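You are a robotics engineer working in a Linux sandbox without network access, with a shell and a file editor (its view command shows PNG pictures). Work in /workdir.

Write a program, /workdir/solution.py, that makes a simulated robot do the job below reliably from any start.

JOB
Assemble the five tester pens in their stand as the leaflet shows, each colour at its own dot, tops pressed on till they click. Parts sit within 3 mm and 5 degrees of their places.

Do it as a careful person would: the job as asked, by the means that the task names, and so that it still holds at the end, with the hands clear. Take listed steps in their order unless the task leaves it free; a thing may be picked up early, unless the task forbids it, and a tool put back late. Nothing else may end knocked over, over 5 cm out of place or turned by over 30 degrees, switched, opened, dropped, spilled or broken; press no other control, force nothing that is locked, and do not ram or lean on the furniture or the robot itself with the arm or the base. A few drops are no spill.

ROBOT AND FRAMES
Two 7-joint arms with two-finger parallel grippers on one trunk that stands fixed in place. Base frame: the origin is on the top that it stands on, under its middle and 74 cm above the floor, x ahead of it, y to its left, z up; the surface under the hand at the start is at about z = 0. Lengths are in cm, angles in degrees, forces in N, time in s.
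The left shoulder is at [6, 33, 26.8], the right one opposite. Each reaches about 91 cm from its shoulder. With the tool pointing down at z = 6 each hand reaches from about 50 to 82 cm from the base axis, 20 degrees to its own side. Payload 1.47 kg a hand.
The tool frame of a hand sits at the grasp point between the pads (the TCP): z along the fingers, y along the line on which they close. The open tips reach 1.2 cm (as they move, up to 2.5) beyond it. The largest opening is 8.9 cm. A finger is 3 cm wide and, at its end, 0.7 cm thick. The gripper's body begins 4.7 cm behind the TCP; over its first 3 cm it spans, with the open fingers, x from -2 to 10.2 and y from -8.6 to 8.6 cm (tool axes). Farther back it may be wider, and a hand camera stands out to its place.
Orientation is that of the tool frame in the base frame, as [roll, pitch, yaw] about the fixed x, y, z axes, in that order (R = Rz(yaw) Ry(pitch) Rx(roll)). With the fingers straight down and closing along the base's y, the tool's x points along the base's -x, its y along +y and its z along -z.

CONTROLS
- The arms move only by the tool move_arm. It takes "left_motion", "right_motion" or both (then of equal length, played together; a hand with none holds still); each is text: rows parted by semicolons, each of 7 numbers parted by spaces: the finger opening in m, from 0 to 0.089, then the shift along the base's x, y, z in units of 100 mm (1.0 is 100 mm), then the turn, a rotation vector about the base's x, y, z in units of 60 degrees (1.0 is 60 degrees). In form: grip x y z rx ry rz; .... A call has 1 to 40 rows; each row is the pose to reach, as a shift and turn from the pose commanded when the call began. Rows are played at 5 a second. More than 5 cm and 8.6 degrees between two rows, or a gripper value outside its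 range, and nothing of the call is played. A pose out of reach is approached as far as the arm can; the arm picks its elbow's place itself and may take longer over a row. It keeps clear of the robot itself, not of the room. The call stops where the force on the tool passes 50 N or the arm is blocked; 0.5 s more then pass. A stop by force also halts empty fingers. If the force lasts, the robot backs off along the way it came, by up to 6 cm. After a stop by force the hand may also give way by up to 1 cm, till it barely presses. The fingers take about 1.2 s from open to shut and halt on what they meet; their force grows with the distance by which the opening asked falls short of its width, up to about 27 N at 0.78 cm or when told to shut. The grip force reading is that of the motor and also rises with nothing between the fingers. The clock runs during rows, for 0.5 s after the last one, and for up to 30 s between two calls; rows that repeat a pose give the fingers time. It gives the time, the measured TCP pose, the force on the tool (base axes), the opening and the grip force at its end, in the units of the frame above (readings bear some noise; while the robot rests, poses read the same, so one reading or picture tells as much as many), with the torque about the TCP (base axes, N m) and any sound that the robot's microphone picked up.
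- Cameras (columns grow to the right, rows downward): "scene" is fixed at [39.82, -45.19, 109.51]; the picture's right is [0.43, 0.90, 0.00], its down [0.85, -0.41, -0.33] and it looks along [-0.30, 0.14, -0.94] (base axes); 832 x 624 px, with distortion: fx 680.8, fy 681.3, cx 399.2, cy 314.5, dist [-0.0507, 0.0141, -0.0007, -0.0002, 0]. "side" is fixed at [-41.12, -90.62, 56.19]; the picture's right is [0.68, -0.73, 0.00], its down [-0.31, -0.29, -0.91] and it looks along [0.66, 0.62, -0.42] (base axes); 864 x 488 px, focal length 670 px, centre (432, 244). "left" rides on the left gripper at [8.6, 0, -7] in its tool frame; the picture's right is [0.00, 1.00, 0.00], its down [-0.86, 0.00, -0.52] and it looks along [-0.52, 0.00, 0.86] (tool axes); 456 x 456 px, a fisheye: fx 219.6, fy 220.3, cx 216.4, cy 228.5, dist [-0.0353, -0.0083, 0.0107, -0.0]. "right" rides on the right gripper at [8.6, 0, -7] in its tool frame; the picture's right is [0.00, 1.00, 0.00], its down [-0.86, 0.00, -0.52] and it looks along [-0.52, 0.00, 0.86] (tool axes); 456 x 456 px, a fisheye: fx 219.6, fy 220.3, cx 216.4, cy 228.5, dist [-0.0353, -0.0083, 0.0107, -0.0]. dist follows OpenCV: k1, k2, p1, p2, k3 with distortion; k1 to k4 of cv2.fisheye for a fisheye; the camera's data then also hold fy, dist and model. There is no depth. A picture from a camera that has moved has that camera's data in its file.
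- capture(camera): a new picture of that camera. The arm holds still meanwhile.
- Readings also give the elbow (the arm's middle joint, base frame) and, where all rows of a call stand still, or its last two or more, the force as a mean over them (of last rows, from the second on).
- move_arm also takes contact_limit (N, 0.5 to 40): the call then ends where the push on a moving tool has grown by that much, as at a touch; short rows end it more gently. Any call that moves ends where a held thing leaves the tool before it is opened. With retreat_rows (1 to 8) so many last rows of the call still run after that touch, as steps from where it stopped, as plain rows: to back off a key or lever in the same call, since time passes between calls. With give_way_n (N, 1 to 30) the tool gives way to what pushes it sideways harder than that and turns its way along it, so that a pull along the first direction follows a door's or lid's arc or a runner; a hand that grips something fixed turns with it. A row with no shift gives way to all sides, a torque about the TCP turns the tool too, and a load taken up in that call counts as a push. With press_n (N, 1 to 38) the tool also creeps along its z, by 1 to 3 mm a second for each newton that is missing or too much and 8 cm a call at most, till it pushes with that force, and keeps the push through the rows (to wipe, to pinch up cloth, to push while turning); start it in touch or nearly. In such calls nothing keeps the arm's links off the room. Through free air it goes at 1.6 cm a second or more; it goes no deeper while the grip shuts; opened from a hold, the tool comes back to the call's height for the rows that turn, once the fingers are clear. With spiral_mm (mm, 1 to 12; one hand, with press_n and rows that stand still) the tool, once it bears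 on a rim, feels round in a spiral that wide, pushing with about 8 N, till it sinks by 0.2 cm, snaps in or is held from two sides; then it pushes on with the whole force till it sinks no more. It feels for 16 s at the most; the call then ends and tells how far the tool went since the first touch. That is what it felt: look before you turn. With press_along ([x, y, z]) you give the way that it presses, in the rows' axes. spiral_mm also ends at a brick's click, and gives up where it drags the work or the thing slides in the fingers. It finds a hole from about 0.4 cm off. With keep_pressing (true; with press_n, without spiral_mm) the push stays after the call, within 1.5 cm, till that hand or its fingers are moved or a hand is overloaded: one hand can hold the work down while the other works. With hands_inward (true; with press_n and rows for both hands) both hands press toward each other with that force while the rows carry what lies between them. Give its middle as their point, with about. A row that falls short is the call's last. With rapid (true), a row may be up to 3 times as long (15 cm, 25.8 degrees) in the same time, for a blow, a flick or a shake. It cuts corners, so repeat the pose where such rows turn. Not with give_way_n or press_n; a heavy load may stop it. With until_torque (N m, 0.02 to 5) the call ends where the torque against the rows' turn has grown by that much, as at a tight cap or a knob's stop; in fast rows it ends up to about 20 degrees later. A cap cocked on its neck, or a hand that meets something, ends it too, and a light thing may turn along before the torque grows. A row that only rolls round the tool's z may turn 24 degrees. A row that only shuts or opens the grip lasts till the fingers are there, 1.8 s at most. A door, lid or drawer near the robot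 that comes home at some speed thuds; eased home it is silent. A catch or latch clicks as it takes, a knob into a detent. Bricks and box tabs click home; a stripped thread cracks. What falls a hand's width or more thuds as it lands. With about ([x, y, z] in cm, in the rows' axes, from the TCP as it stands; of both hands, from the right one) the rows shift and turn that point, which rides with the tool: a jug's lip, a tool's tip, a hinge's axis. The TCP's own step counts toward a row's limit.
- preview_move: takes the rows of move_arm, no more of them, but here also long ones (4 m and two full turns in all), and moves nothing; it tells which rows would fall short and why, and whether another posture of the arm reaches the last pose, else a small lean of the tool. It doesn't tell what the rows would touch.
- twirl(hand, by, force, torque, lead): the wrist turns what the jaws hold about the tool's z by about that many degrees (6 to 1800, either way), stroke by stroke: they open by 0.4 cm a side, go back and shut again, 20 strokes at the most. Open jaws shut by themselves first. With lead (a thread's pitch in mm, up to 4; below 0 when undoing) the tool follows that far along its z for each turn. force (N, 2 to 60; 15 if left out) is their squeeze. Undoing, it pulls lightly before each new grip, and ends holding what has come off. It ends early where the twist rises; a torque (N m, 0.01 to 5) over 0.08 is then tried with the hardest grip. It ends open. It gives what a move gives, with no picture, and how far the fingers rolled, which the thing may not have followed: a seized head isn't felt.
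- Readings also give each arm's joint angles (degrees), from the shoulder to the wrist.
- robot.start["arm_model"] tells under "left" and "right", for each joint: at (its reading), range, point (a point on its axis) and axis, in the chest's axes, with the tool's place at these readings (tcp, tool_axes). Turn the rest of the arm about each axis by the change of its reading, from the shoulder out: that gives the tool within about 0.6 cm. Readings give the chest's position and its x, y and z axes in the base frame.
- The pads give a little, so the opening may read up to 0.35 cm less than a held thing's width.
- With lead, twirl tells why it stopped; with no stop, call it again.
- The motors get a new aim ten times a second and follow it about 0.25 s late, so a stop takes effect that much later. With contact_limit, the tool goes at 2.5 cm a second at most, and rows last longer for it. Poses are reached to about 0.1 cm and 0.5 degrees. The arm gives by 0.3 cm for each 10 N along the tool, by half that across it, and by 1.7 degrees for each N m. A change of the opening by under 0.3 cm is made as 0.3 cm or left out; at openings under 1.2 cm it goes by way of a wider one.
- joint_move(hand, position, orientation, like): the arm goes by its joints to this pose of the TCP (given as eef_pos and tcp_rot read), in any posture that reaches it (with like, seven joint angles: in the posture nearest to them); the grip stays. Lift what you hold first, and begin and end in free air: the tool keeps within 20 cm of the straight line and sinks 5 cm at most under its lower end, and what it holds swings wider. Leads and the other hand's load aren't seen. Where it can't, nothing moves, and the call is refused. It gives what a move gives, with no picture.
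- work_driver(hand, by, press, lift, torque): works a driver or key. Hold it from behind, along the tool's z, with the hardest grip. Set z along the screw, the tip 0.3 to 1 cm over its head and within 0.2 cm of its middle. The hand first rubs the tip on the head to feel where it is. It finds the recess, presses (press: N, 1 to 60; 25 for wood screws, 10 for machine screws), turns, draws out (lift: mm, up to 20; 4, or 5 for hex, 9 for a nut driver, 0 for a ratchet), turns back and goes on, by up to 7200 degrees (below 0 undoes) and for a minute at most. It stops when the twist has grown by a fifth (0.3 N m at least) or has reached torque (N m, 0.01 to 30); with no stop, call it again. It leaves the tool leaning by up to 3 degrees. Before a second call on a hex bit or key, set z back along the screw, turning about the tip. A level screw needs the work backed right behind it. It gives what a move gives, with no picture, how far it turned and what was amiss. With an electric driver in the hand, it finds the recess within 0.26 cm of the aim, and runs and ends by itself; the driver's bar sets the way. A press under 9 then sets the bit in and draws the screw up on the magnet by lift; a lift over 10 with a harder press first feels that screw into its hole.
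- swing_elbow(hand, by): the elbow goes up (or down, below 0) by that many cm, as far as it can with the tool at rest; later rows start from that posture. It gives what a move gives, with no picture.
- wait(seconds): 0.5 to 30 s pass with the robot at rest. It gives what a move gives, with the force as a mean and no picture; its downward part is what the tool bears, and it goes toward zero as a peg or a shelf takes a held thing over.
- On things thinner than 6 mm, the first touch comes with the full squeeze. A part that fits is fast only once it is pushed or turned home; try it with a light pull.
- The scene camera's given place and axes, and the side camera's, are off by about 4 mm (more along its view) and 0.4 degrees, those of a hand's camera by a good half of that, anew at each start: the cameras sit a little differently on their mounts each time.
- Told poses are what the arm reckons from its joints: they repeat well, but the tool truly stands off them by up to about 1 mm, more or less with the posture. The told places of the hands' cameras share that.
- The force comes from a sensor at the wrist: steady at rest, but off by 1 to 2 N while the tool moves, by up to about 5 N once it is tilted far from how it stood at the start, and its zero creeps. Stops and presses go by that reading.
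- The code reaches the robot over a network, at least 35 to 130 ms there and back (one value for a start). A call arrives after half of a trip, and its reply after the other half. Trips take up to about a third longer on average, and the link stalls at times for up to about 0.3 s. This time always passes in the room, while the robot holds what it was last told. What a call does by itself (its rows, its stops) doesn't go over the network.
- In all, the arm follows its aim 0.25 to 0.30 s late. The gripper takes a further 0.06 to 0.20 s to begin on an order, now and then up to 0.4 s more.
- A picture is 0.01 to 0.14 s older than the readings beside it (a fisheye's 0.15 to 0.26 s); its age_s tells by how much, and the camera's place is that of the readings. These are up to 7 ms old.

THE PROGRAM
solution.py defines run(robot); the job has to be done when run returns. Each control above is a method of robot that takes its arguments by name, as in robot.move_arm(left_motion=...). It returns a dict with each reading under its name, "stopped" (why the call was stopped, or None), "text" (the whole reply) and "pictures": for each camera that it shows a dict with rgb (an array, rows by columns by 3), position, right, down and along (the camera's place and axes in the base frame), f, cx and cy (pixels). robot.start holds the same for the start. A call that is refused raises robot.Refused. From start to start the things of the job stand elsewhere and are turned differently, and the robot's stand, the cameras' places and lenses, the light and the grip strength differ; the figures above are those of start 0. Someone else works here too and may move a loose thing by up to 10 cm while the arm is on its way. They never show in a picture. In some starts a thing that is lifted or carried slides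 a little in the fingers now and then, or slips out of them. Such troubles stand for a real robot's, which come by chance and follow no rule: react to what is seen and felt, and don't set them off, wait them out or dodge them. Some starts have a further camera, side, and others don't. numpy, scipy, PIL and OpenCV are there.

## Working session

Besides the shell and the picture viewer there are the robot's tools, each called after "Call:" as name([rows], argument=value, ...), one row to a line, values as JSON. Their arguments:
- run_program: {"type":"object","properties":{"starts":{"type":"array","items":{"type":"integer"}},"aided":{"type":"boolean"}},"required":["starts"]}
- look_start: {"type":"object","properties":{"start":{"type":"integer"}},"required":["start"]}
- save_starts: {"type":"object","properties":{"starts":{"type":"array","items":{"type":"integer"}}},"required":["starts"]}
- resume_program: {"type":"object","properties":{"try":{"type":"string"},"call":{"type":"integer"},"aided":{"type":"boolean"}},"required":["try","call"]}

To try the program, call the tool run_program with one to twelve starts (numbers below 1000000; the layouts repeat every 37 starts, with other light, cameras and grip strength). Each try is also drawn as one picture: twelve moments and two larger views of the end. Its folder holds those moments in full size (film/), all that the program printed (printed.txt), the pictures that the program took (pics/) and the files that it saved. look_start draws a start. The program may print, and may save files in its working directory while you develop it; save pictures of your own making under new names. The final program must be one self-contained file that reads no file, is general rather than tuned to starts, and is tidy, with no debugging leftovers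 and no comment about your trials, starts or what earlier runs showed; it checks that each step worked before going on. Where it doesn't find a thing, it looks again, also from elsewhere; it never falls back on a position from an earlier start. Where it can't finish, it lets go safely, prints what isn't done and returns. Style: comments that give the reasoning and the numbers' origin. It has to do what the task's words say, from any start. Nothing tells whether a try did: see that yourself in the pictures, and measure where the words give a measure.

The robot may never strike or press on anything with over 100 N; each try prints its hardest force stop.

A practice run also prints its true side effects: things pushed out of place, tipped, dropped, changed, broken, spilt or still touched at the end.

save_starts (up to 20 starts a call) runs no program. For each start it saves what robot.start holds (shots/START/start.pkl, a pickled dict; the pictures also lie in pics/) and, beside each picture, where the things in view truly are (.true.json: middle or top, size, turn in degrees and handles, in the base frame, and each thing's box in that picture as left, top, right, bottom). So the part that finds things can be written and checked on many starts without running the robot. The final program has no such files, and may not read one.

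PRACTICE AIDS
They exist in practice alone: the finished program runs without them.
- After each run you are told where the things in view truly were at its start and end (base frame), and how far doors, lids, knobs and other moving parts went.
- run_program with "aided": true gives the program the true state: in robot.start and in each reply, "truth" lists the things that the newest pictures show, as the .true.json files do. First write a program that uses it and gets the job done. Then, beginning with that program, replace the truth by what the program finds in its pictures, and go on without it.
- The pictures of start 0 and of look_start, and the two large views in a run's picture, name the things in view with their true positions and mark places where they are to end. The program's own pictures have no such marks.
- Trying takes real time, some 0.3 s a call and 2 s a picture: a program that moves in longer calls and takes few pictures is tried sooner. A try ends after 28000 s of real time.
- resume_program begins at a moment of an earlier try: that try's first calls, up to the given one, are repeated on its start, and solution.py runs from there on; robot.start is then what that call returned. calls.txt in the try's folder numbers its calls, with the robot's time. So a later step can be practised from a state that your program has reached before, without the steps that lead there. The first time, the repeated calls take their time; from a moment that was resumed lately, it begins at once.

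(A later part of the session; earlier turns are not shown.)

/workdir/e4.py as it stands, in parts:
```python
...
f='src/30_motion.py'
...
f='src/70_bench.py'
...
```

Call:
run_program(starts=[600,601,602,603,604,605,606,607,608,609,610,611])

```text
start 600: the program ran to its end; ended at 1262 s after 736 calls; force stops 0; side effects: none; picture: runs/076_start600/film.png
truly, at the start (base frame, cm): black pen barrel middle [21.9, 17.4, 2.7], turned -90.0 degrees; bare black refill middle [25.5, -26.3, 6.6], turned -90.0 degrees; blue pen barrel middle [21.9, 30.0, 2.7], turned -90.0 degrees; bare blue refill middle [25.5, -38.8, 6.6], turned -90.0 degrees; red pen barrel middle [21.9, 21.6, 2.7], turned -90.0 degrees; bare red refill middle [25.5, -30.4, 6.6], turned -90.0 degrees; green pen barrel middle [21.9, 13.2, 2.7], turned -90.0 degrees; bare green refill middle [25.5, -22.1, 6.6], turned -90.0 degrees; orange pen barrel middle [21.9, 25.8, 2.7], turned -90.0 degrees; bare orange refill middle [25.5, -34.6, 6.6], turned -90.0 degrees; black pen top middle [20.7, -30.4, 1.5], turned 37.0 degrees; blue pen top middle [17.6, -34.7, 3.5], turned -90.0 degrees; red pen top middle [20.7, -48.0, 0.6], turned 118.0 degrees; green pen top middle [17.6, -22.1, 3.5], turned -90.0 degrees; orange pen top middle [14.4, -25.6, 1.5], turned -33.0 degrees; tester pen leaflet middle [47.9, -0.1, 13.3], turned -89.0 degrees
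truly, at the end (base frame, cm): black pen barrel middle [23.1, 3.9, 7.4], turned 115.0 degrees; bare black refill middle [23.1, 3.9, 6.9], turned -76.0 degrees; blue pen barrel middle [23.3, -0.4, 7.4], turned 160.0 degrees; bare blue refill middle [23.3, -0.4, 6.9], turned -32.0 degrees; red pen barrel middle [23.5, -4.6, 7.4], turned 159.0 degrees; bare red refill middle [23.5, -4.6, 6.9], turned -79.0 degrees; green pen barrel middle [23.6, -8.7, 7.4], turned 114.0 degrees; bare green refill middle [23.7, -8.7, 6.9], turned -78.0 degrees; orange pen barrel middle [23.8, -13.0, 7.4], turned 162.0 degrees; bare orange refill middle [23.9, -13.0, 6.9], turned -52.0 degrees; black pen top middle [23.1, 3.9, 14.3], turned -12.0 degrees; blue pen top middle [23.3, -0.4, 14.3], turned -106.0 degrees; red pen top middle [23.5, -4.6, 14.3], turned 46.0 degrees; green pen top middle [23.6, -8.7, 14.3], turned -95.0 degrees; orange pen top middle [23.8, -13.0, 14.3], turned -62.0 degrees
Setback: the fingers met something on their way down
Setback: the fingers met something on their way down
All five pens are assembled.

start 601: the program ran to its end; ended at 1041 s after 597 calls; force stops 0; side effects: none; picture: runs/076_start601/film.png
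truly, at the start (base frame, cm): black pen barrel middle [21.9, 7.4, 2.7], turned -90.0 degrees; bare black refill middle [25.5, -36.3, 6.6], turned -90.0 degrees; blue pen barrel middle [21.9, 20.0, 2.7], turned -90.0 degrees; bare blue refill middle [25.5, -48.8, 6.6], turned -90.0 degrees; red pen barrel middle [21.9, 11.6, 2.7], turned -90.0 degrees; bare red refill middle [25.5, -40.4, 6.6], turned -90.0 degrees; green pen barrel middle [21.9, 3.2, 2.7], turned -90.0 degrees; bare green refill middle [25.5, -32.1, 6.6], turned -90.0 degrees; orange pen barrel middle [21.9, 15.8, 2.7], turned -90.0 degrees; bare orange refill middle [25.5, -44.6, 6.6], turned -90.0 degrees; black pen top middle [17.6, -40.5, 3.5], turned -90.0 degrees; blue pen top middle [14.6, -43.4, 1.5], turned 0.0 degrees; red pen top middle [20.1, -52.2, 1.5], turned 57.0 degrees; green pen top middle [17.6, -32.1, 3.5], turned -90.0 degrees; orange pen top middle [21.6, -38.1, 1.5], turned 107.0 degrees; tester pen leaflet middle [45.3, -15.0, 13.3], turned -90.0 degrees
truly, at the end (base frame, cm): black pen barrel middle [21.6, -6.0, 7.4], turned 130.0 degrees; bare black refill middle [21.6, -6.0, 6.9], turned -78.0 degrees; blue pen barrel middle [21.6, -10.3, 7.4], turned 112.0 degrees; bare blue refill middle [21.6, -10.4, 6.9], turned -34.0 degrees; red pen barrel middle [21.5, -14.5, 7.4], turned 111.0 degrees; bare red refill middle [21.5, -14.5, 6.9], turned -35.0 degrees; green pen barrel middle [21.6, -18.6, 7.4], turned 125.0 degrees; bare green refill middle [21.6, -18.6, 6.9], turned -24.0 degrees; orange pen barrel middle [21.6, -22.8, 7.4], turned 116.0 degrees; bare orange refill middle [21.6, -22.8, 6.9], turned -6.0 degrees; black pen top middle [21.6, -6.0, 14.3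], turned -159.0 degrees; blue pen top middle [21.6, -10.3, 14.3], turned -158.0 degrees; red pen top middle [21.5, -14.5, 14.3], turned 163.0 degrees; green pen top middle [21.6, -18.6, 14.3], turned -99.0 degrees; orange pen top middle [21.6, -22.8, 14.3], turned 149.0 degrees
All five pens are assembled.

start 602: the program ran to its end; ended at 875 s after 526 calls; force stops 0; side effects: none; picture: runs/076_start602/film.png
truly, at the start (base frame, cm): black pen barrel middle [21.9, 27.4, 2.7], turned -90.0 degrees; bare black refill middle [25.5, -16.3, 6.6], turned -90.0 degrees; blue pen barrel middle [21.9, 40.0, 2.7], turned -90.0 degrees; bare blue refill middle [25.5, -28.8, 6.6], turned -90.0 degrees; red pen barrel middle [21.9, 31.6, 2.7], turned -90.0 degrees; bare red refill middle [25.5, -20.4, 6.6], turned -90.0 degrees; green pen barrel middle [21.9, 23.2, 2.7], turned -90.0 degrees; bare green refill middle [25.5, -12.1, 6.6], turned -90.0 degrees; orange pen barrel middle [21.9, 35.8, 2.7], turned -90.0 degrees; bare orange refill middle [25.5, -24.6, 6.6], turned -90.0 degrees; black pen top middle [17.6, -20.5, 3.5], turned -90.0 degrees; blue pen top middle [21.9, -26.0, 1.5], turned 50.0 degrees; red pen top middle [21.7, -31.5, 1.5], turned -35.0 degrees; green pen top middle [17.6, -12.1, 3.5], turned -90.0 degrees; orange pen top middle [17.6, -16.3, 3.5], turned -90.0 degrees; tester pen leaflet middle [49.4, 7.2, 13.3], turned -92.0 degrees
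truly, at the end (base frame, cm): black pen barrel middle [21.6, 14.0, 7.4], turned 115.0 degrees; bare black refill middle [21.6, 13.9, 6.9], turned -110.0 degrees; blue pen barrel middle [21.5, 9.8, 7.4], turned 119.0 degrees; bare blue refill middle [21.5, 9.8, 6.9], turned -73.0 degrees; red pen barrel middle [21.6, 5.6, 7.4], turned 119.0 degrees; bare red refill middle [21.6, 5.6, 6.9], turned -72.0 degrees; green pen barrel middle [21.7, 1.3, 7.4], turned 112.0 degrees; bare green refill middle [21.7, 1.3, 6.9], turned -81.0 degrees; orange pen barrel middle [21.6, -2.8, 7.4], turned 113.0 degrees; black pen top middle [21.6, 13.9, 14.3], turned -84.0 degrees; blue pen top middle [21.5, 9.8, 14.3], turned 112.0 degrees; red pen top middle [21.6, 5.6, 14.3], turned -21.0 degrees; green pen top middle [21.7, 1.3, 14.3], turned -92.0 degrees; orange pen top middle [21.6, -2.8, 14.3], turned -150.0 degrees
truly, parts that move: door lever turns from 0 (shut) to 40 (open) degrees: -0 at the start, -0 to -0 on the way, -0 at the end
All five pens are assembled.

start 603: the program ran to its end; ended at 960 s after 542 calls; force stops 0; side effects: none; picture: runs/076_start603/film.png
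truly, at the start (base frame, cm): black pen barrel middle [26.9, 2.4, 2.7], turned -90.0 degrees; bare black refill middle [30.5, -41.3, 6.6], turned -90.0 degrees; blue pen barrel middle [26.9, 15.0, 2.7], turned -90.0 degrees; bare blue refill middle [30.5, -53.8, 6.6], turned -90.0 degrees; red pen barrel middle [26.9, 6.6, 2.7], turned -90.0 degrees; bare red refill middle [30.5, -45.4, 6.6], turned -90.0 degrees; green pen barrel middle [26.9, -1.8, 2.7], turned -90.0 degrees; bare green refill middle [30.5, -37.1, 6.6], turned -90.0 degrees; orange pen barrel middle [26.9, 10.8, 2.7], turned -90.0 degrees; bare orange refill middle [30.5, -49.6, 6.6], turned -90.0 degrees; black pen top middle [26.9, -43.1, 1.5], turned 39.0 degrees; blue pen top middle [26.6, -48.2, 1.5], turned 65.0 degrees; red pen top middle [19.8, -57.3, 1.5], turned -14.0 degrees; green pen top middle [22.6, -37.1, 3.5], turned -90.0 degrees; orange pen top middle [22.6, -41.3, 3.5], turned -90.0 degrees; tester pen leaflet middle [53.4, -15.1, 13.3], turned -89.0 degrees
truly, at the end (base frame, cm): black pen barrel middle [26.6, -11.0, 7.4], turned -161.0 degrees; bare black refill middle [26.6, -11.0, 6.9], turned 174.0 degrees; blue pen barrel middle [26.6, -15.2, 7.4], turned -114.0 degrees; bare blue refill middle [26.6, -15.2, 6.9], turned -35.0 degrees; red pen barrel middle [26.7, -19.5, 7.4], turned -114.0 degrees; bare red refill middle [26.7, -19.5, 6.9], turned -35.0 degrees; green pen barrel middle [26.6, -23.7, 7.4], turned -139.0 degrees; bare green refill middle [26.6, -23.7, 6.9], turned -64.0 degrees; orange pen barrel middle [26.6, -27.8, 7.4], turned -157.0 degrees; bare orange refill middle [26.6, -27.9, 6.9], turned 68.0 degrees; black pen top middle [26.6, -11.0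, 14.3], turned 52.0 degrees; blue pen top middle [26.6, -15.2, 14.3], turned 58.0 degrees; red pen top middle [26.7, -19.5, 14.3], turned 157.0 degrees; green pen top middle [26.6, -23.7, 14.3], turned -71.0 degrees; orange pen top middle [26.6, -27.8, 14.3], turned -63.0 degrees
All five pens are assembled.

start 604: the program ran to its end; ended at 1163 s after 692 calls; force stops 0; side effects: none; picture: runs/076_start604/film.png
truly, at the start (base frame, cm): black pen barrel middle [26.9, 12.4, 2.7], turned -90.0 degrees; bare black refill middle [30.5, -31.4, 6.6], turned -90.0 degrees; blue pen barrel middle [26.9, 25.0, 2.7], turned -90.0 degrees; bare blue refill middle [30.5, -43.8, 6.6], turned -90.0 degrees; red pen barrel middle [26.9, 16.6, 2.7], turned -90.0 degrees; bare red refill middle [30.5, -35.4, 6.6], turned -90.0 degrees; green pen barrel middle [26.9, 8.2, 2.7], turned -90.0 degrees; bare green refill middle [30.5, -27.2, 6.6], turned -90.0 degrees; orange pen barrel middle [26.9, 20.8, 2.7], turned -90.0 degrees; bare orange refill middle [30.5, -39.7, 6.6], turned -90.0 degrees; black pen top middle [25.6, -33.8, 1.5], turned -29.0 degrees; blue pen top middle [27.1, -41.7, 1.5], turned 133.0 degrees; red pen top middle [27.6, -44.1, 1.5], turned 146.0 degrees; green pen top middle [22.6, -27.1, 3.5], turned -90.0 degrees; orange pen top middle [19.4, -32.0, 1.5], turned -36.0 degrees; sign post middle [14.8, -81.7, 7.0], turned -90.0 degrees
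truly, at the end (base frame, cm): black pen barrel middle [28.1, -1.1, 7.4], turned -110.0 degrees; bare black refill middle [28.1, -1.2, 6.9], turned -48.0 degrees; blue pen barrel middle [28.3, -5.3, 7.4], turned -155.0 degrees; bare blue refill middle [28.3, -5.3, 6.9], turned -122.0 degrees; red pen barrel middle [28.5, -9.7, 7.4], turned -155.0 degrees; bare red refill middle [28.5, -9.6, 6.9], turned -54.0 degrees; green pen barrel middle [28.7, -13.7, 7.4], turned -154.0 degrees; bare green refill middle [28.8, -13.7, 6.9], turned -75.0 degrees; orange pen barrel middle [28.9, -17.9, 7.4], turned 123.0 degrees; bare orange refill middle [28.9, -17.9, 6.9], turned -46.0 degrees; black pen top middle [28.1, -1.1, 14.3], turned 72.0 degrees; blue pen top middle [28.3, -5.3, 14.3], turned -150.0 degrees; red pen top middle [28.5, -9.7, 14.3], turned 138.0 degrees; green pen top middle [28.7, -13.7, 14.3], turned -60.0 degrees; orange pen top middle [28.9, -17.9, 14.3], turned 2.0 degrees
All five pens are assembled.

start 605: the program ran to its end; ended at 988 s after 592 calls; force stops 0; side effects: none; picture: runs/076_start605/film.png
truly, at the start (base frame, cm): black pen barrel middle [31.9, 27.4, 2.7], turned -90.0 degrees; bare black refill middle [35.5, -16.3, 6.6], turned -90.0 degrees; blue pen barrel middle [31.9, 40.0, 2.7], turned -90.0 degrees; bare blue refill middle [35.5, -28.8, 6.6], turned -90.0 degrees; red pen barrel middle [31.9, 31.6, 2.7], turned -90.0 degrees; bare red refill middle [35.5, -20.4, 6.6], turned -90.0 degrees; green pen barrel middle [31.9, 23.2, 2.7], turned -90.0 degrees; bare green refill middle [35.5, -12.1, 6.6], turned -90.0 degrees; orange pen barrel middle [31.9, 35.8, 2.7], turned -90.0 degrees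; bare orange refill middle [35.5, -24.6, 6.6], turned -90.0 degrees; black pen top middle [32.4, -19.8, 1.5], turned 42.0 degrees; blue pen top middle [24.2, -21.5, 1.5], turned 50.0 degrees; red pen top middle [24.2, -29.6, 1.5], turned -43.0 degrees; green pen top middle [27.6, -12.1, 3.5], turned -90.0 degrees; orange pen top middle [24.4, -17.8, 1.5], turned 33.0 degrees; pen tester stand middle [30.8, 5.5, 3.4], turned -90.0 degrees
truly, at the end (base frame, cm): black pen barrel middle [31.7, 14.0, 7.4], turned -104.0 degrees; bare black refill middle [31.6, 14.0, 6.9], turned -48.0 degrees; blue pen barrel middle [31.6, 9.8, 7.4], turned -113.0 degrees; bare blue refill middle [31.6, 9.8, 6.9], turned -35.0 degrees; red pen barrel middle [31.5, 5.5, 7.4], turned -92.0 degrees; bare red refill middle [31.6, 5.6, 6.9], turned -65.0 degrees; green pen barrel middle [31.6, 1.3, 7.4], turned -112.0 degrees; bare green refill middle [31.6, 1.3, 6.9], turned -79.0 degrees; orange pen barrel middle [31.6, -2.8, 7.4], turned -106.0 degrees; bare orange refill middle [31.6, -2.8, 6.9], turned -27.0 degrees; black pen top middle [31.7, 14.0, 14.3], turned 85.0 degrees; blue pen top middle [31.6, 9.8, 14.3], turned -161.0 degrees; red pen top middle [31.5, 5.5, 14.3], turned -152.0 degrees; green pen top middle [31.6, 1.3, 14.3], turned -44.0 degrees; orange pen top middle [31.6, -2.8, 14.3], turned 44.0 degrees
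All five pens are assembled.

start 606: the program ran to its end; ended at 938 s after 585 calls; force stops 0; side effects: none; picture: runs/076_start606/film.png
truly, at the start (base frame, cm): black pen barrel middle [31.9, 27.4, 2.7], turned -90.0 degrees; bare black refill middle [35.5, -16.3, 6.6], turned -90.0 degrees; blue pen barrel middle [31.9, 40.0, 2.7], turned -90.0 degrees; bare blue refill middle [35.5, -28.8, 6.6], turned -90.0 degrees; red pen barrel middle [31.9, 31.6, 2.7], turned -90.0 degrees; bare red refill middle [35.5, -20.4, 6.6], turned -90.0 degrees; green pen barrel middle [31.9, 23.2, 2.7], turned -90.0 degrees; bare green refill middle [35.5, -12.1, 6.6], turned -90.0 degrees; orange pen barrel middle [31.9, 35.8, 2.7], turned -90.0 degrees; bare orange refill middle [35.5, -24.6, 6.6], turned -90.0 degrees; black pen top middle [31.3, -21.6, 1.5], turned -33.0 degrees; blue pen top middle [25.1, -23.9, 1.5], turned -6.0 degrees; red pen top middle [24.6, -28.4, 1.5], turned -27.0 degrees; green pen top middle [27.6, -12.1, 3.5], turned -90.0 degrees; orange pen top middle [27.6, -16.3, 3.5], turned -90.0 degrees; pen tester stand middle [30.8, 5.5, 3.4], turned -90.0 degrees
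truly, at the end (base frame, cm): black pen barrel middle [31.7, 13.9, 7.4], turned -67.0 degrees; bare black refill middle [31.7, 13.8, 6.9], turned -54.0 degrees; blue pen barrel middle [31.5, 9.7, 7.4], turned -113.0 degrees; bare blue refill middle [31.5, 9.7, 6.9], turned -34.0 degrees; red pen barrel middle [31.6, 5.6, 7.4], turned -94.0 degrees; bare red refill middle [31.6, 5.6, 6.9], turned -82.0 degrees; green pen barrel middle [31.6, 1.3, 7.4], turned -112.0 degrees; bare green refill middle [31.6, 1.3, 6.9], turned -93.0 degrees; orange pen barrel middle [31.5, -2.8, 7.4], turned -102.0 degrees; bare orange refill middle [31.5, -2.8, 6.9], turned -91.0 degrees; black pen top middle [31.7, 13.9, 14.3], turned -144.0 degrees; blue pen top middle [31.5, 9.7, 14.3], turned 170.0 degrees; red pen top middle [31.6, 5.5, 14.3], turned -176.0 degrees; green pen top middle [31.6, 1.3, 14.3], turned -33.0 degrees; orange pen top middle [31.5, -2.8, 14.3], turned -49.0 degrees
All five pens are assembled.

start 607: the program ran to its end; ended at 1014 s after 599 calls; force stops 0; side effects: none; picture: runs/076_start607/film.png
truly, at the start (base frame, cm): black pen barrel middle [26.9, 2.4, 2.7], turned -90.0 degrees; bare black refill middle [30.5, -41.4, 6.6], turned -90.0 degrees; blue pen barrel middle [26.9, 15.0, 2.7], turned -90.0 degrees; bare blue refill middle [30.5, -53.8, 6.6], turned -90.0 degrees; red pen barrel middle [26.9, 6.6, 2.7], turned -90.0 degrees; bare red refill middle [30.5, -45.4, 6.6], turned -90.0 degrees; green pen barrel middle [26.9, -1.8, 2.7], turned -90.0 degrees; bare green refill middle [30.5, -37.2, 6.6], turned -90.0 degrees; orange pen barrel middle [26.9, 10.8, 2.7], turned -90.0 degrees; bare orange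 refill middle [30.5, -49.7, 6.6], turned -90.0 degrees; black pen top middle [26.0, -46.6, 1.5], turned -24.0 degrees; blue pen top middle [25.8, -51.2, 1.5], turned -40.0 degrees; red pen top middle [30.5, -59.0, 0.6], turned 67.0 degrees; green pen top middle [22.0, -33.2, 1.5], turned 52.0 degrees; orange pen top middle [22.6, -41.3, 3.5], turned -90.0 degrees; tester pen leaflet middle [51.5, -20.1, 13.3], turned -85.0 degrees
truly, at the end (base frame, cm): black pen barrel middle [26.6, -11.1, 7.4], turned -157.0 degrees; bare black refill middle [26.6, -11.2, 6.9], turned -56.0 degrees; blue pen barrel middle [26.6, -15.4, 7.4], turned -121.0 degrees; bare blue refill middle [26.6, -15.4, 6.9], turned -37.0 degrees; red pen barrel middle [26.6, -19.6, 7.4], turned -138.0 degrees; bare red refill middle [26.6, -19.6, 6.9], turned -40.0 degrees; green pen barrel middle [26.6, -23.7, 7.4], turned -159.0 degrees; bare green refill middle [26.6, -23.7, 6.9], turned -65.0 degrees; orange pen barrel middle [26.6, -27.8, 7.4], turned -157.0 degrees; bare orange refill middle [26.6, -27.8, 6.9], turned 60.0 degrees; black pen top middle [26.6, -11.1, 14.3], turned 119.0 degrees; blue pen top middle [26.6, -15.4, 14.3], turned 126.0 degrees; red pen top middle [26.6, -19.6, 14.3], turned 65.0 degrees; green pen top middle [26.6, -23.7, 14.3], turned 130.0 degrees; orange pen top middle [26.6, -27.8, 14.3], turned -63.0 degrees
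Setback: the fingers met something on their way down
All five pens are assembled.

start 608: the program ran to its end; ended at 1046 s after 650 calls; force stops 0; side effects: none; picture: runs/076_start608/film.png
truly, at the start (base frame, cm): black pen barrel middle [21.9, 27.4, 2.7], turned -90.0 degrees; bare black refill middle [25.5, -16.3, 6.6], turned -90.0 degrees; blue pen barrel middle [21.9, 40.0, 2.7], turned -90.0 degrees; bare blue refill middle [25.5, -28.8, 6.6], turned -90.0 degrees; red pen barrel middle [21.9, 31.6, 2.7], turned -90.0 degrees; bare red refill middle [25.5, -20.4, 6.6], turned -90.0 degrees; green pen barrel middle [21.9, 23.2, 2.7], turned -90.0 degrees; bare green refill middle [25.5, -12.1, 6.6], turned -90.0 degrees; orange pen barrel middle [21.9, 35.8, 2.7], turned -90.0 degrees; bare orange refill middle [25.5, -24.6, 6.6], turned -90.0 degrees; black pen top middle [17.6, -20.5, 3.5], turned -90.0 degrees; blue pen top middle [14.5, -25.1, 1.5], turned 3.0 degrees; red pen top middle [20.3, -31.4, 1.5], turned -56.0 degrees; green pen top middle [17.6, -12.1, 3.5], turned -90.0 degrees; orange pen top middle [17.6, -16.3, 3.5], turned -90.0 degrees; tester pen leaflet middle [45.8, 6.0, 13.3], turned -84.0 degrees
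truly, at the end (base frame, cm): black pen barrel middle [23.2, 13.7, 7.4], turned 116.0 degrees; bare black refill middle [23.2, 13.7, 6.9], turned -120.0 degrees; blue pen barrel middle [23.6, 9.6, 7.4], turned 112.0 degrees; bare blue refill middle [23.6, 9.6, 6.9], turned -101.0 degrees; red pen barrel middle [23.7, 5.4, 7.4], turned 124.0 degrees; bare red refill middle [23.7, 5.4, 6.9], turned -90.0 degrees; green pen barrel middle [24.0, 1.1, 7.4], turned 115.0 degrees; bare green refill middle [24.0, 1.1, 6.9], turned -92.0 degrees; orange pen barrel middle [24.1, -3.0, 7.4], turned 118.0 degrees; bare orange refill middle [24.1, -3.1, 6.9], turned -52.0 degrees; black pen top middle [23.2, 13.7, 14.3], turned -63.0 degrees; blue pen top middle [23.6, 9.6, 14.3], turned 168.0 degrees; red pen top middle [23.7, 5.4, 14.3], turned 177.0 degrees; green pen top middle [24.0, 1.1, 14.3], turned -75.0 degrees; orange pen top middle [24.1, -3.0, 14.3], turned -75.0 degrees
All five pens are assembled.

start 609: the program ran to its end; ended at 1283 s after 732 calls; force stops 0; side effects: none; picture: runs/076_start609/film.png
truly, at the start (base frame, cm): black pen barrel middle [21.9, 7.4, 2.7], turned -90.0 degrees; bare black refill middle [25.5, -36.4, 6.6], turned -90.0 degrees; blue pen barrel middle [21.9, 20.0, 2.7], turned -90.0 degrees; bare blue refill middle [25.5, -48.8, 6.6], turned -90.0 degrees; red pen barrel middle [21.9, 11.6, 2.7], turned -90.0 degrees; bare red refill middle [25.5, -40.4, 6.6], turned -90.0 degrees; green pen barrel middle [21.9, 3.2, 2.7], turned -90.0 degrees; bare green refill middle [25.5, -32.2, 6.6], turned -90.0 degrees; orange pen barrel middle [21.9, 15.8, 2.7], turned -90.0 degrees; bare orange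 refill middle [25.5, -44.7, 6.6], turned -90.0 degrees; black pen top middle [17.6, -40.5, 3.5], turned -90.0 degrees; blue pen top middle [21.0, -42.5, 1.5], turned -2.0 degrees; red pen top middle [15.5, -56.0, 0.6], turned -129.0 degrees; green pen top middle [14.9, -31.6, 1.5], turned -2.0 degrees; orange pen top middle [21.5, -37.9, 1.5], turned -46.0 degrees; tester pen leaflet middle [45.1, -7.2, 13.3], turned -95.0 degrees
truly, at the end (base frame, cm): black pen barrel middle [23.3, -6.1, 7.4], turned 116.0 degrees; bare black refill middle [23.2, -6.1, 6.9], turned -77.0 degrees; blue pen barrel middle [23.6, -10.5, 7.4], turned 128.0 degrees; bare blue refill middle [23.6, -10.5, 6.9], turned -63.0 degrees; red pen barrel middle [23.8, -14.5, 7.4], turned 124.0 degrees; bare red refill middle [23.7, -14.5, 6.9], turned -56.0 degrees; green pen barrel middle [24.1, -18.8, 7.4], turned 122.0 degrees; bare green refill middle [24.1, -18.8, 6.9], turned -69.0 degrees; orange pen barrel middle [24.2, -23.0, 7.4], turned 125.0 degrees; bare orange refill middle [24.2, -23.0, 6.9], turned 46.0 degrees; black pen top middle [23.3, -6.1, 14.3], turned 174.0 degrees; blue pen top middle [23.6, -10.5, 14.3], turned -160.0 degrees; red pen top middle [23.8, -14.5, 14.3], turned 85.0 degrees; green pen top middle [24.1, -18.8, 14.3], turned -175.0 degrees; orange pen top middle [24.2, -23.0, 14.3], turned 173.0 degrees
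All five pens are assembled.

start 610: the program ran to its end; ended at 938 s after 551 calls; force stops 0; side effects: none; picture: runs/076_start610/film.png
truly, at the start (base frame, cm): black pen barrel middle [26.9, 7.4, 2.7], turned -90.0 degrees; bare black refill middle [30.5, -36.4, 6.6], turned -90.0 degrees; blue pen barrel middle [26.9, 20.0, 2.7], turned -90.0 degrees; bare blue refill middle [30.5, -48.8, 6.6], turned -90.0 degrees; red pen barrel middle [26.9, 11.6, 2.7], turned -90.0 degrees; bare red refill middle [30.5, -40.4, 6.6], turned -90.0 degrees; green pen barrel middle [26.9, 3.2, 2.7], turned -90.0 degrees; bare green refill middle [30.5, -32.2, 6.6], turned -90.0 degrees; orange pen barrel middle [26.9, 15.8, 2.7], turned -90.0 degrees; bare orange refill middle [30.5, -44.7, 6.6], turned -90.0 degrees; black pen top middle [26.7, -39.8, 1.5], turned -24.0 degrees; blue pen top middle [20.0, -43.1, 1.5], turned -3.0 degrees; red pen top middle [21.4, -52.3, 1.5], turned 48.0 degrees; green pen top middle [22.6, -32.1, 3.5], turned -90.0 degrees; orange pen top middle [22.6, -36.3, 3.5], turned -90.0 degrees; blue letter tile middle [8.8, -83.9, 4.1], turned -90.0 degrees
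truly, at the end (base frame, cm): black pen barrel middle [26.5, -6.0, 7.4], turned -157.0 degrees; bare black refill middle [26.6, -6.1, 6.9], turned -34.0 degrees; blue pen barrel middle [26.5, -10.3, 7.4], turned -159.0 degrees; bare blue refill middle [26.5, -10.3, 6.9], turned -170.0 degrees; red pen barrel middle [26.5, -14.5, 7.4], turned -132.0 degrees; bare red refill middle [26.5, -14.5, 6.9], turned -53.0 degrees; green pen barrel middle [26.6, -18.6, 7.4], turned -126.0 degrees; bare green refill middle [26.6, -18.7, 6.9], turned -54.0 degrees; orange pen barrel middle [26.7, -22.9, 7.4], turned -113.0 degrees; bare orange refill middle [26.7, -22.9, 6.9], turned -39.0 degrees; black pen top middle [26.6, -6.1, 14.3], turned 100.0 degrees; blue pen top middle [26.5, -10.3, 14.3], turned 81.0 degrees; red pen top middle [26.5, -14.5, 14.3], turned 138.0 degrees; green pen top middle [26.6, -18.6, 14.3], turned -63.0 degrees; orange pen top middle [26.7, -22.9, 14.3], turned -75.0 degrees
All five pens are assembled.

start 611: the program ran to its end; ended at 1212 s after 687 calls; force stops 0; side effects: none; picture: runs/076_start611/film.png
truly, at the start (base frame, cm): black pen barrel middle [21.9, 12.4, 2.7], turned -90.0 degrees; bare black refill middle [25.5, -31.4, 6.6], turned -90.0 degrees; blue pen barrel middle [21.9, 25.0, 2.7], turned -90.0 degrees; bare blue refill middle [25.5, -43.8, 6.6], turned -90.0 degrees; red pen barrel middle [21.9, 16.6, 2.7], turned -90.0 degrees; bare red refill middle [25.5, -35.4, 6.6], turned -90.0 degrees; green pen barrel middle [21.9, 8.2, 2.7], turned -90.0 degrees; bare green refill middle [25.5, -27.2, 6.6], turned -90.0 degrees; orange pen barrel middle [21.9, 20.8, 2.7], turned -90.0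 degrees; bare orange refill middle [25.5, -39.7, 6.6], turned -90.0 degrees; black pen top middle [14.8, -38.0, 1.5], turned -13.0 degrees; blue pen top middle [15.3, -46.4, 1.5], turned 39.0 degrees; red pen top middle [23.7, -49.7, 0.6], turned -120.0 degrees; green pen top middle [17.6, -27.1, 3.5], turned -90.0 degrees; orange pen top middle [17.6, -31.3, 3.5], turned -90.0 degrees; tester pen leaflet middle [48.7, -17.7, 13.3], turned -89.0 degrees
truly, at the end (base frame, cm): black pen barrel middle [23.0, -1.3, 7.4], turned 161.0 degrees; bare black refill middle [23.0, -1.4, 6.9], turned -8.0 degrees; blue pen barrel middle [23.3, -5.5, 7.4], turned 160.0 degrees; bare blue refill middle [23.3, -5.5, 6.9], turned -77.0 degrees; red pen barrel middle [23.5, -9.6, 7.4], turned 119.0 degrees; bare red refill middle [23.5, -9.6, 6.9], turned -27.0 degrees; green pen barrel middle [23.7, -13.8, 7.4], turned 114.0 degrees; bare green refill middle [23.7, -13.8, 6.9], turned -114.0 degrees; orange pen barrel middle [23.9, -18.0, 7.4], turned 161.0 degrees; bare orange refill middle [23.9, -18.0, 6.9], turned -51.0 degrees; black pen top middle [23.0, -1.3, 14.3], turned 38.0 degrees; blue pen top middle [23.3, -5.5, 14.3], turned 80.0 degrees; red pen top middle [23.5, -9.6, 14.3], turned 49.0 degrees; green pen top middle [23.7, -13.8, 14.3], turned -87.0 degrees; orange pen top middle [23.9, -18.0, 14.3], turned -112.0 degrees
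Setback: the left hand was stopped short
All five pens are assembled.
```

View /workdir/runs/076_start602/film.png

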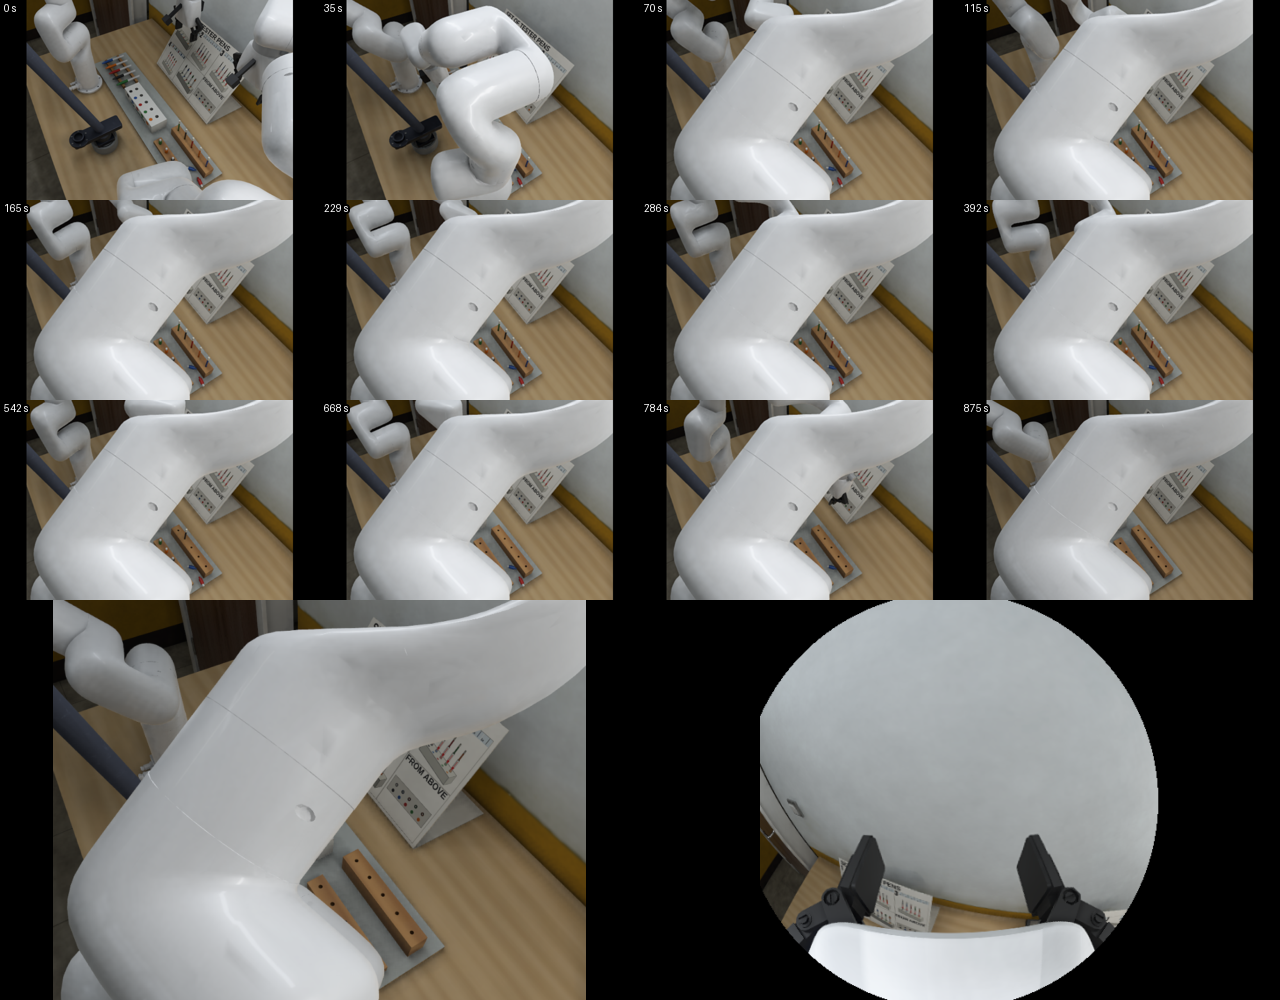

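```bash
cd /workdir && cp solution.py final_b.py; ls runs/076_start602 runs/076_start602/film; ls runs/076_start602/pics | tail -5; cat t100.py
```

```text
runs/076_start602:
calls.txt
film
film.png
pics
printed.txt
solution.py

runs/076_start602/film:
00_0s.png
01_35s.png
02_70s.png
03_115s.png
04_165s.png
05_229s.png
06_286s.png
07_392s.png
08_542s.png
09_668s.png
10_784s.png
11_875s.png
572_left.png
575_left.json
575_left.png
579_left.json
579_left.png
import sys,glob,cv2,numpy as np
run=sys.argv[1];ims=[]
for n in sys.argv[2:]:
    f=glob.glob('runs/%s/pics/%03d_*.png'%(run,int(n)))[0]
    im=cv2.imread(f);cv2.putText(im,n,(5,20),0,.7,(0,255,255),2);ims.append(im)
while len(ims)%3: ims.append(np.zeros_like(ims[0]))
cv2.imwrite('v/a.png',np.vstack([np.hstack(ims[i:i+3]) for i in range(0,len(ims),3)]))
```

```bash
cd /workdir && ls runs/076_start602/pics | sort -n | grep png | tail -5 && python3 - <<'P'
import glob,cv2,numpy as np
fs=sorted(glob.glob('runs/076_start602/pics/*.png'),key=lambda f:int(f.split('/')[-1].split('_')[0]))[-3:]
ims=[cv2.resize(cv2.imread(f)[40:300,90:350],None,fx=2,fy=2,interpolation=cv2.INTER_CUBIC) for f in fs]
cv2.imwrite('v/a.png',np.hstack(ims))
P
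```

```text
551_left.png
556_left.png
572_left.png
575_left.png
579_left.png
```

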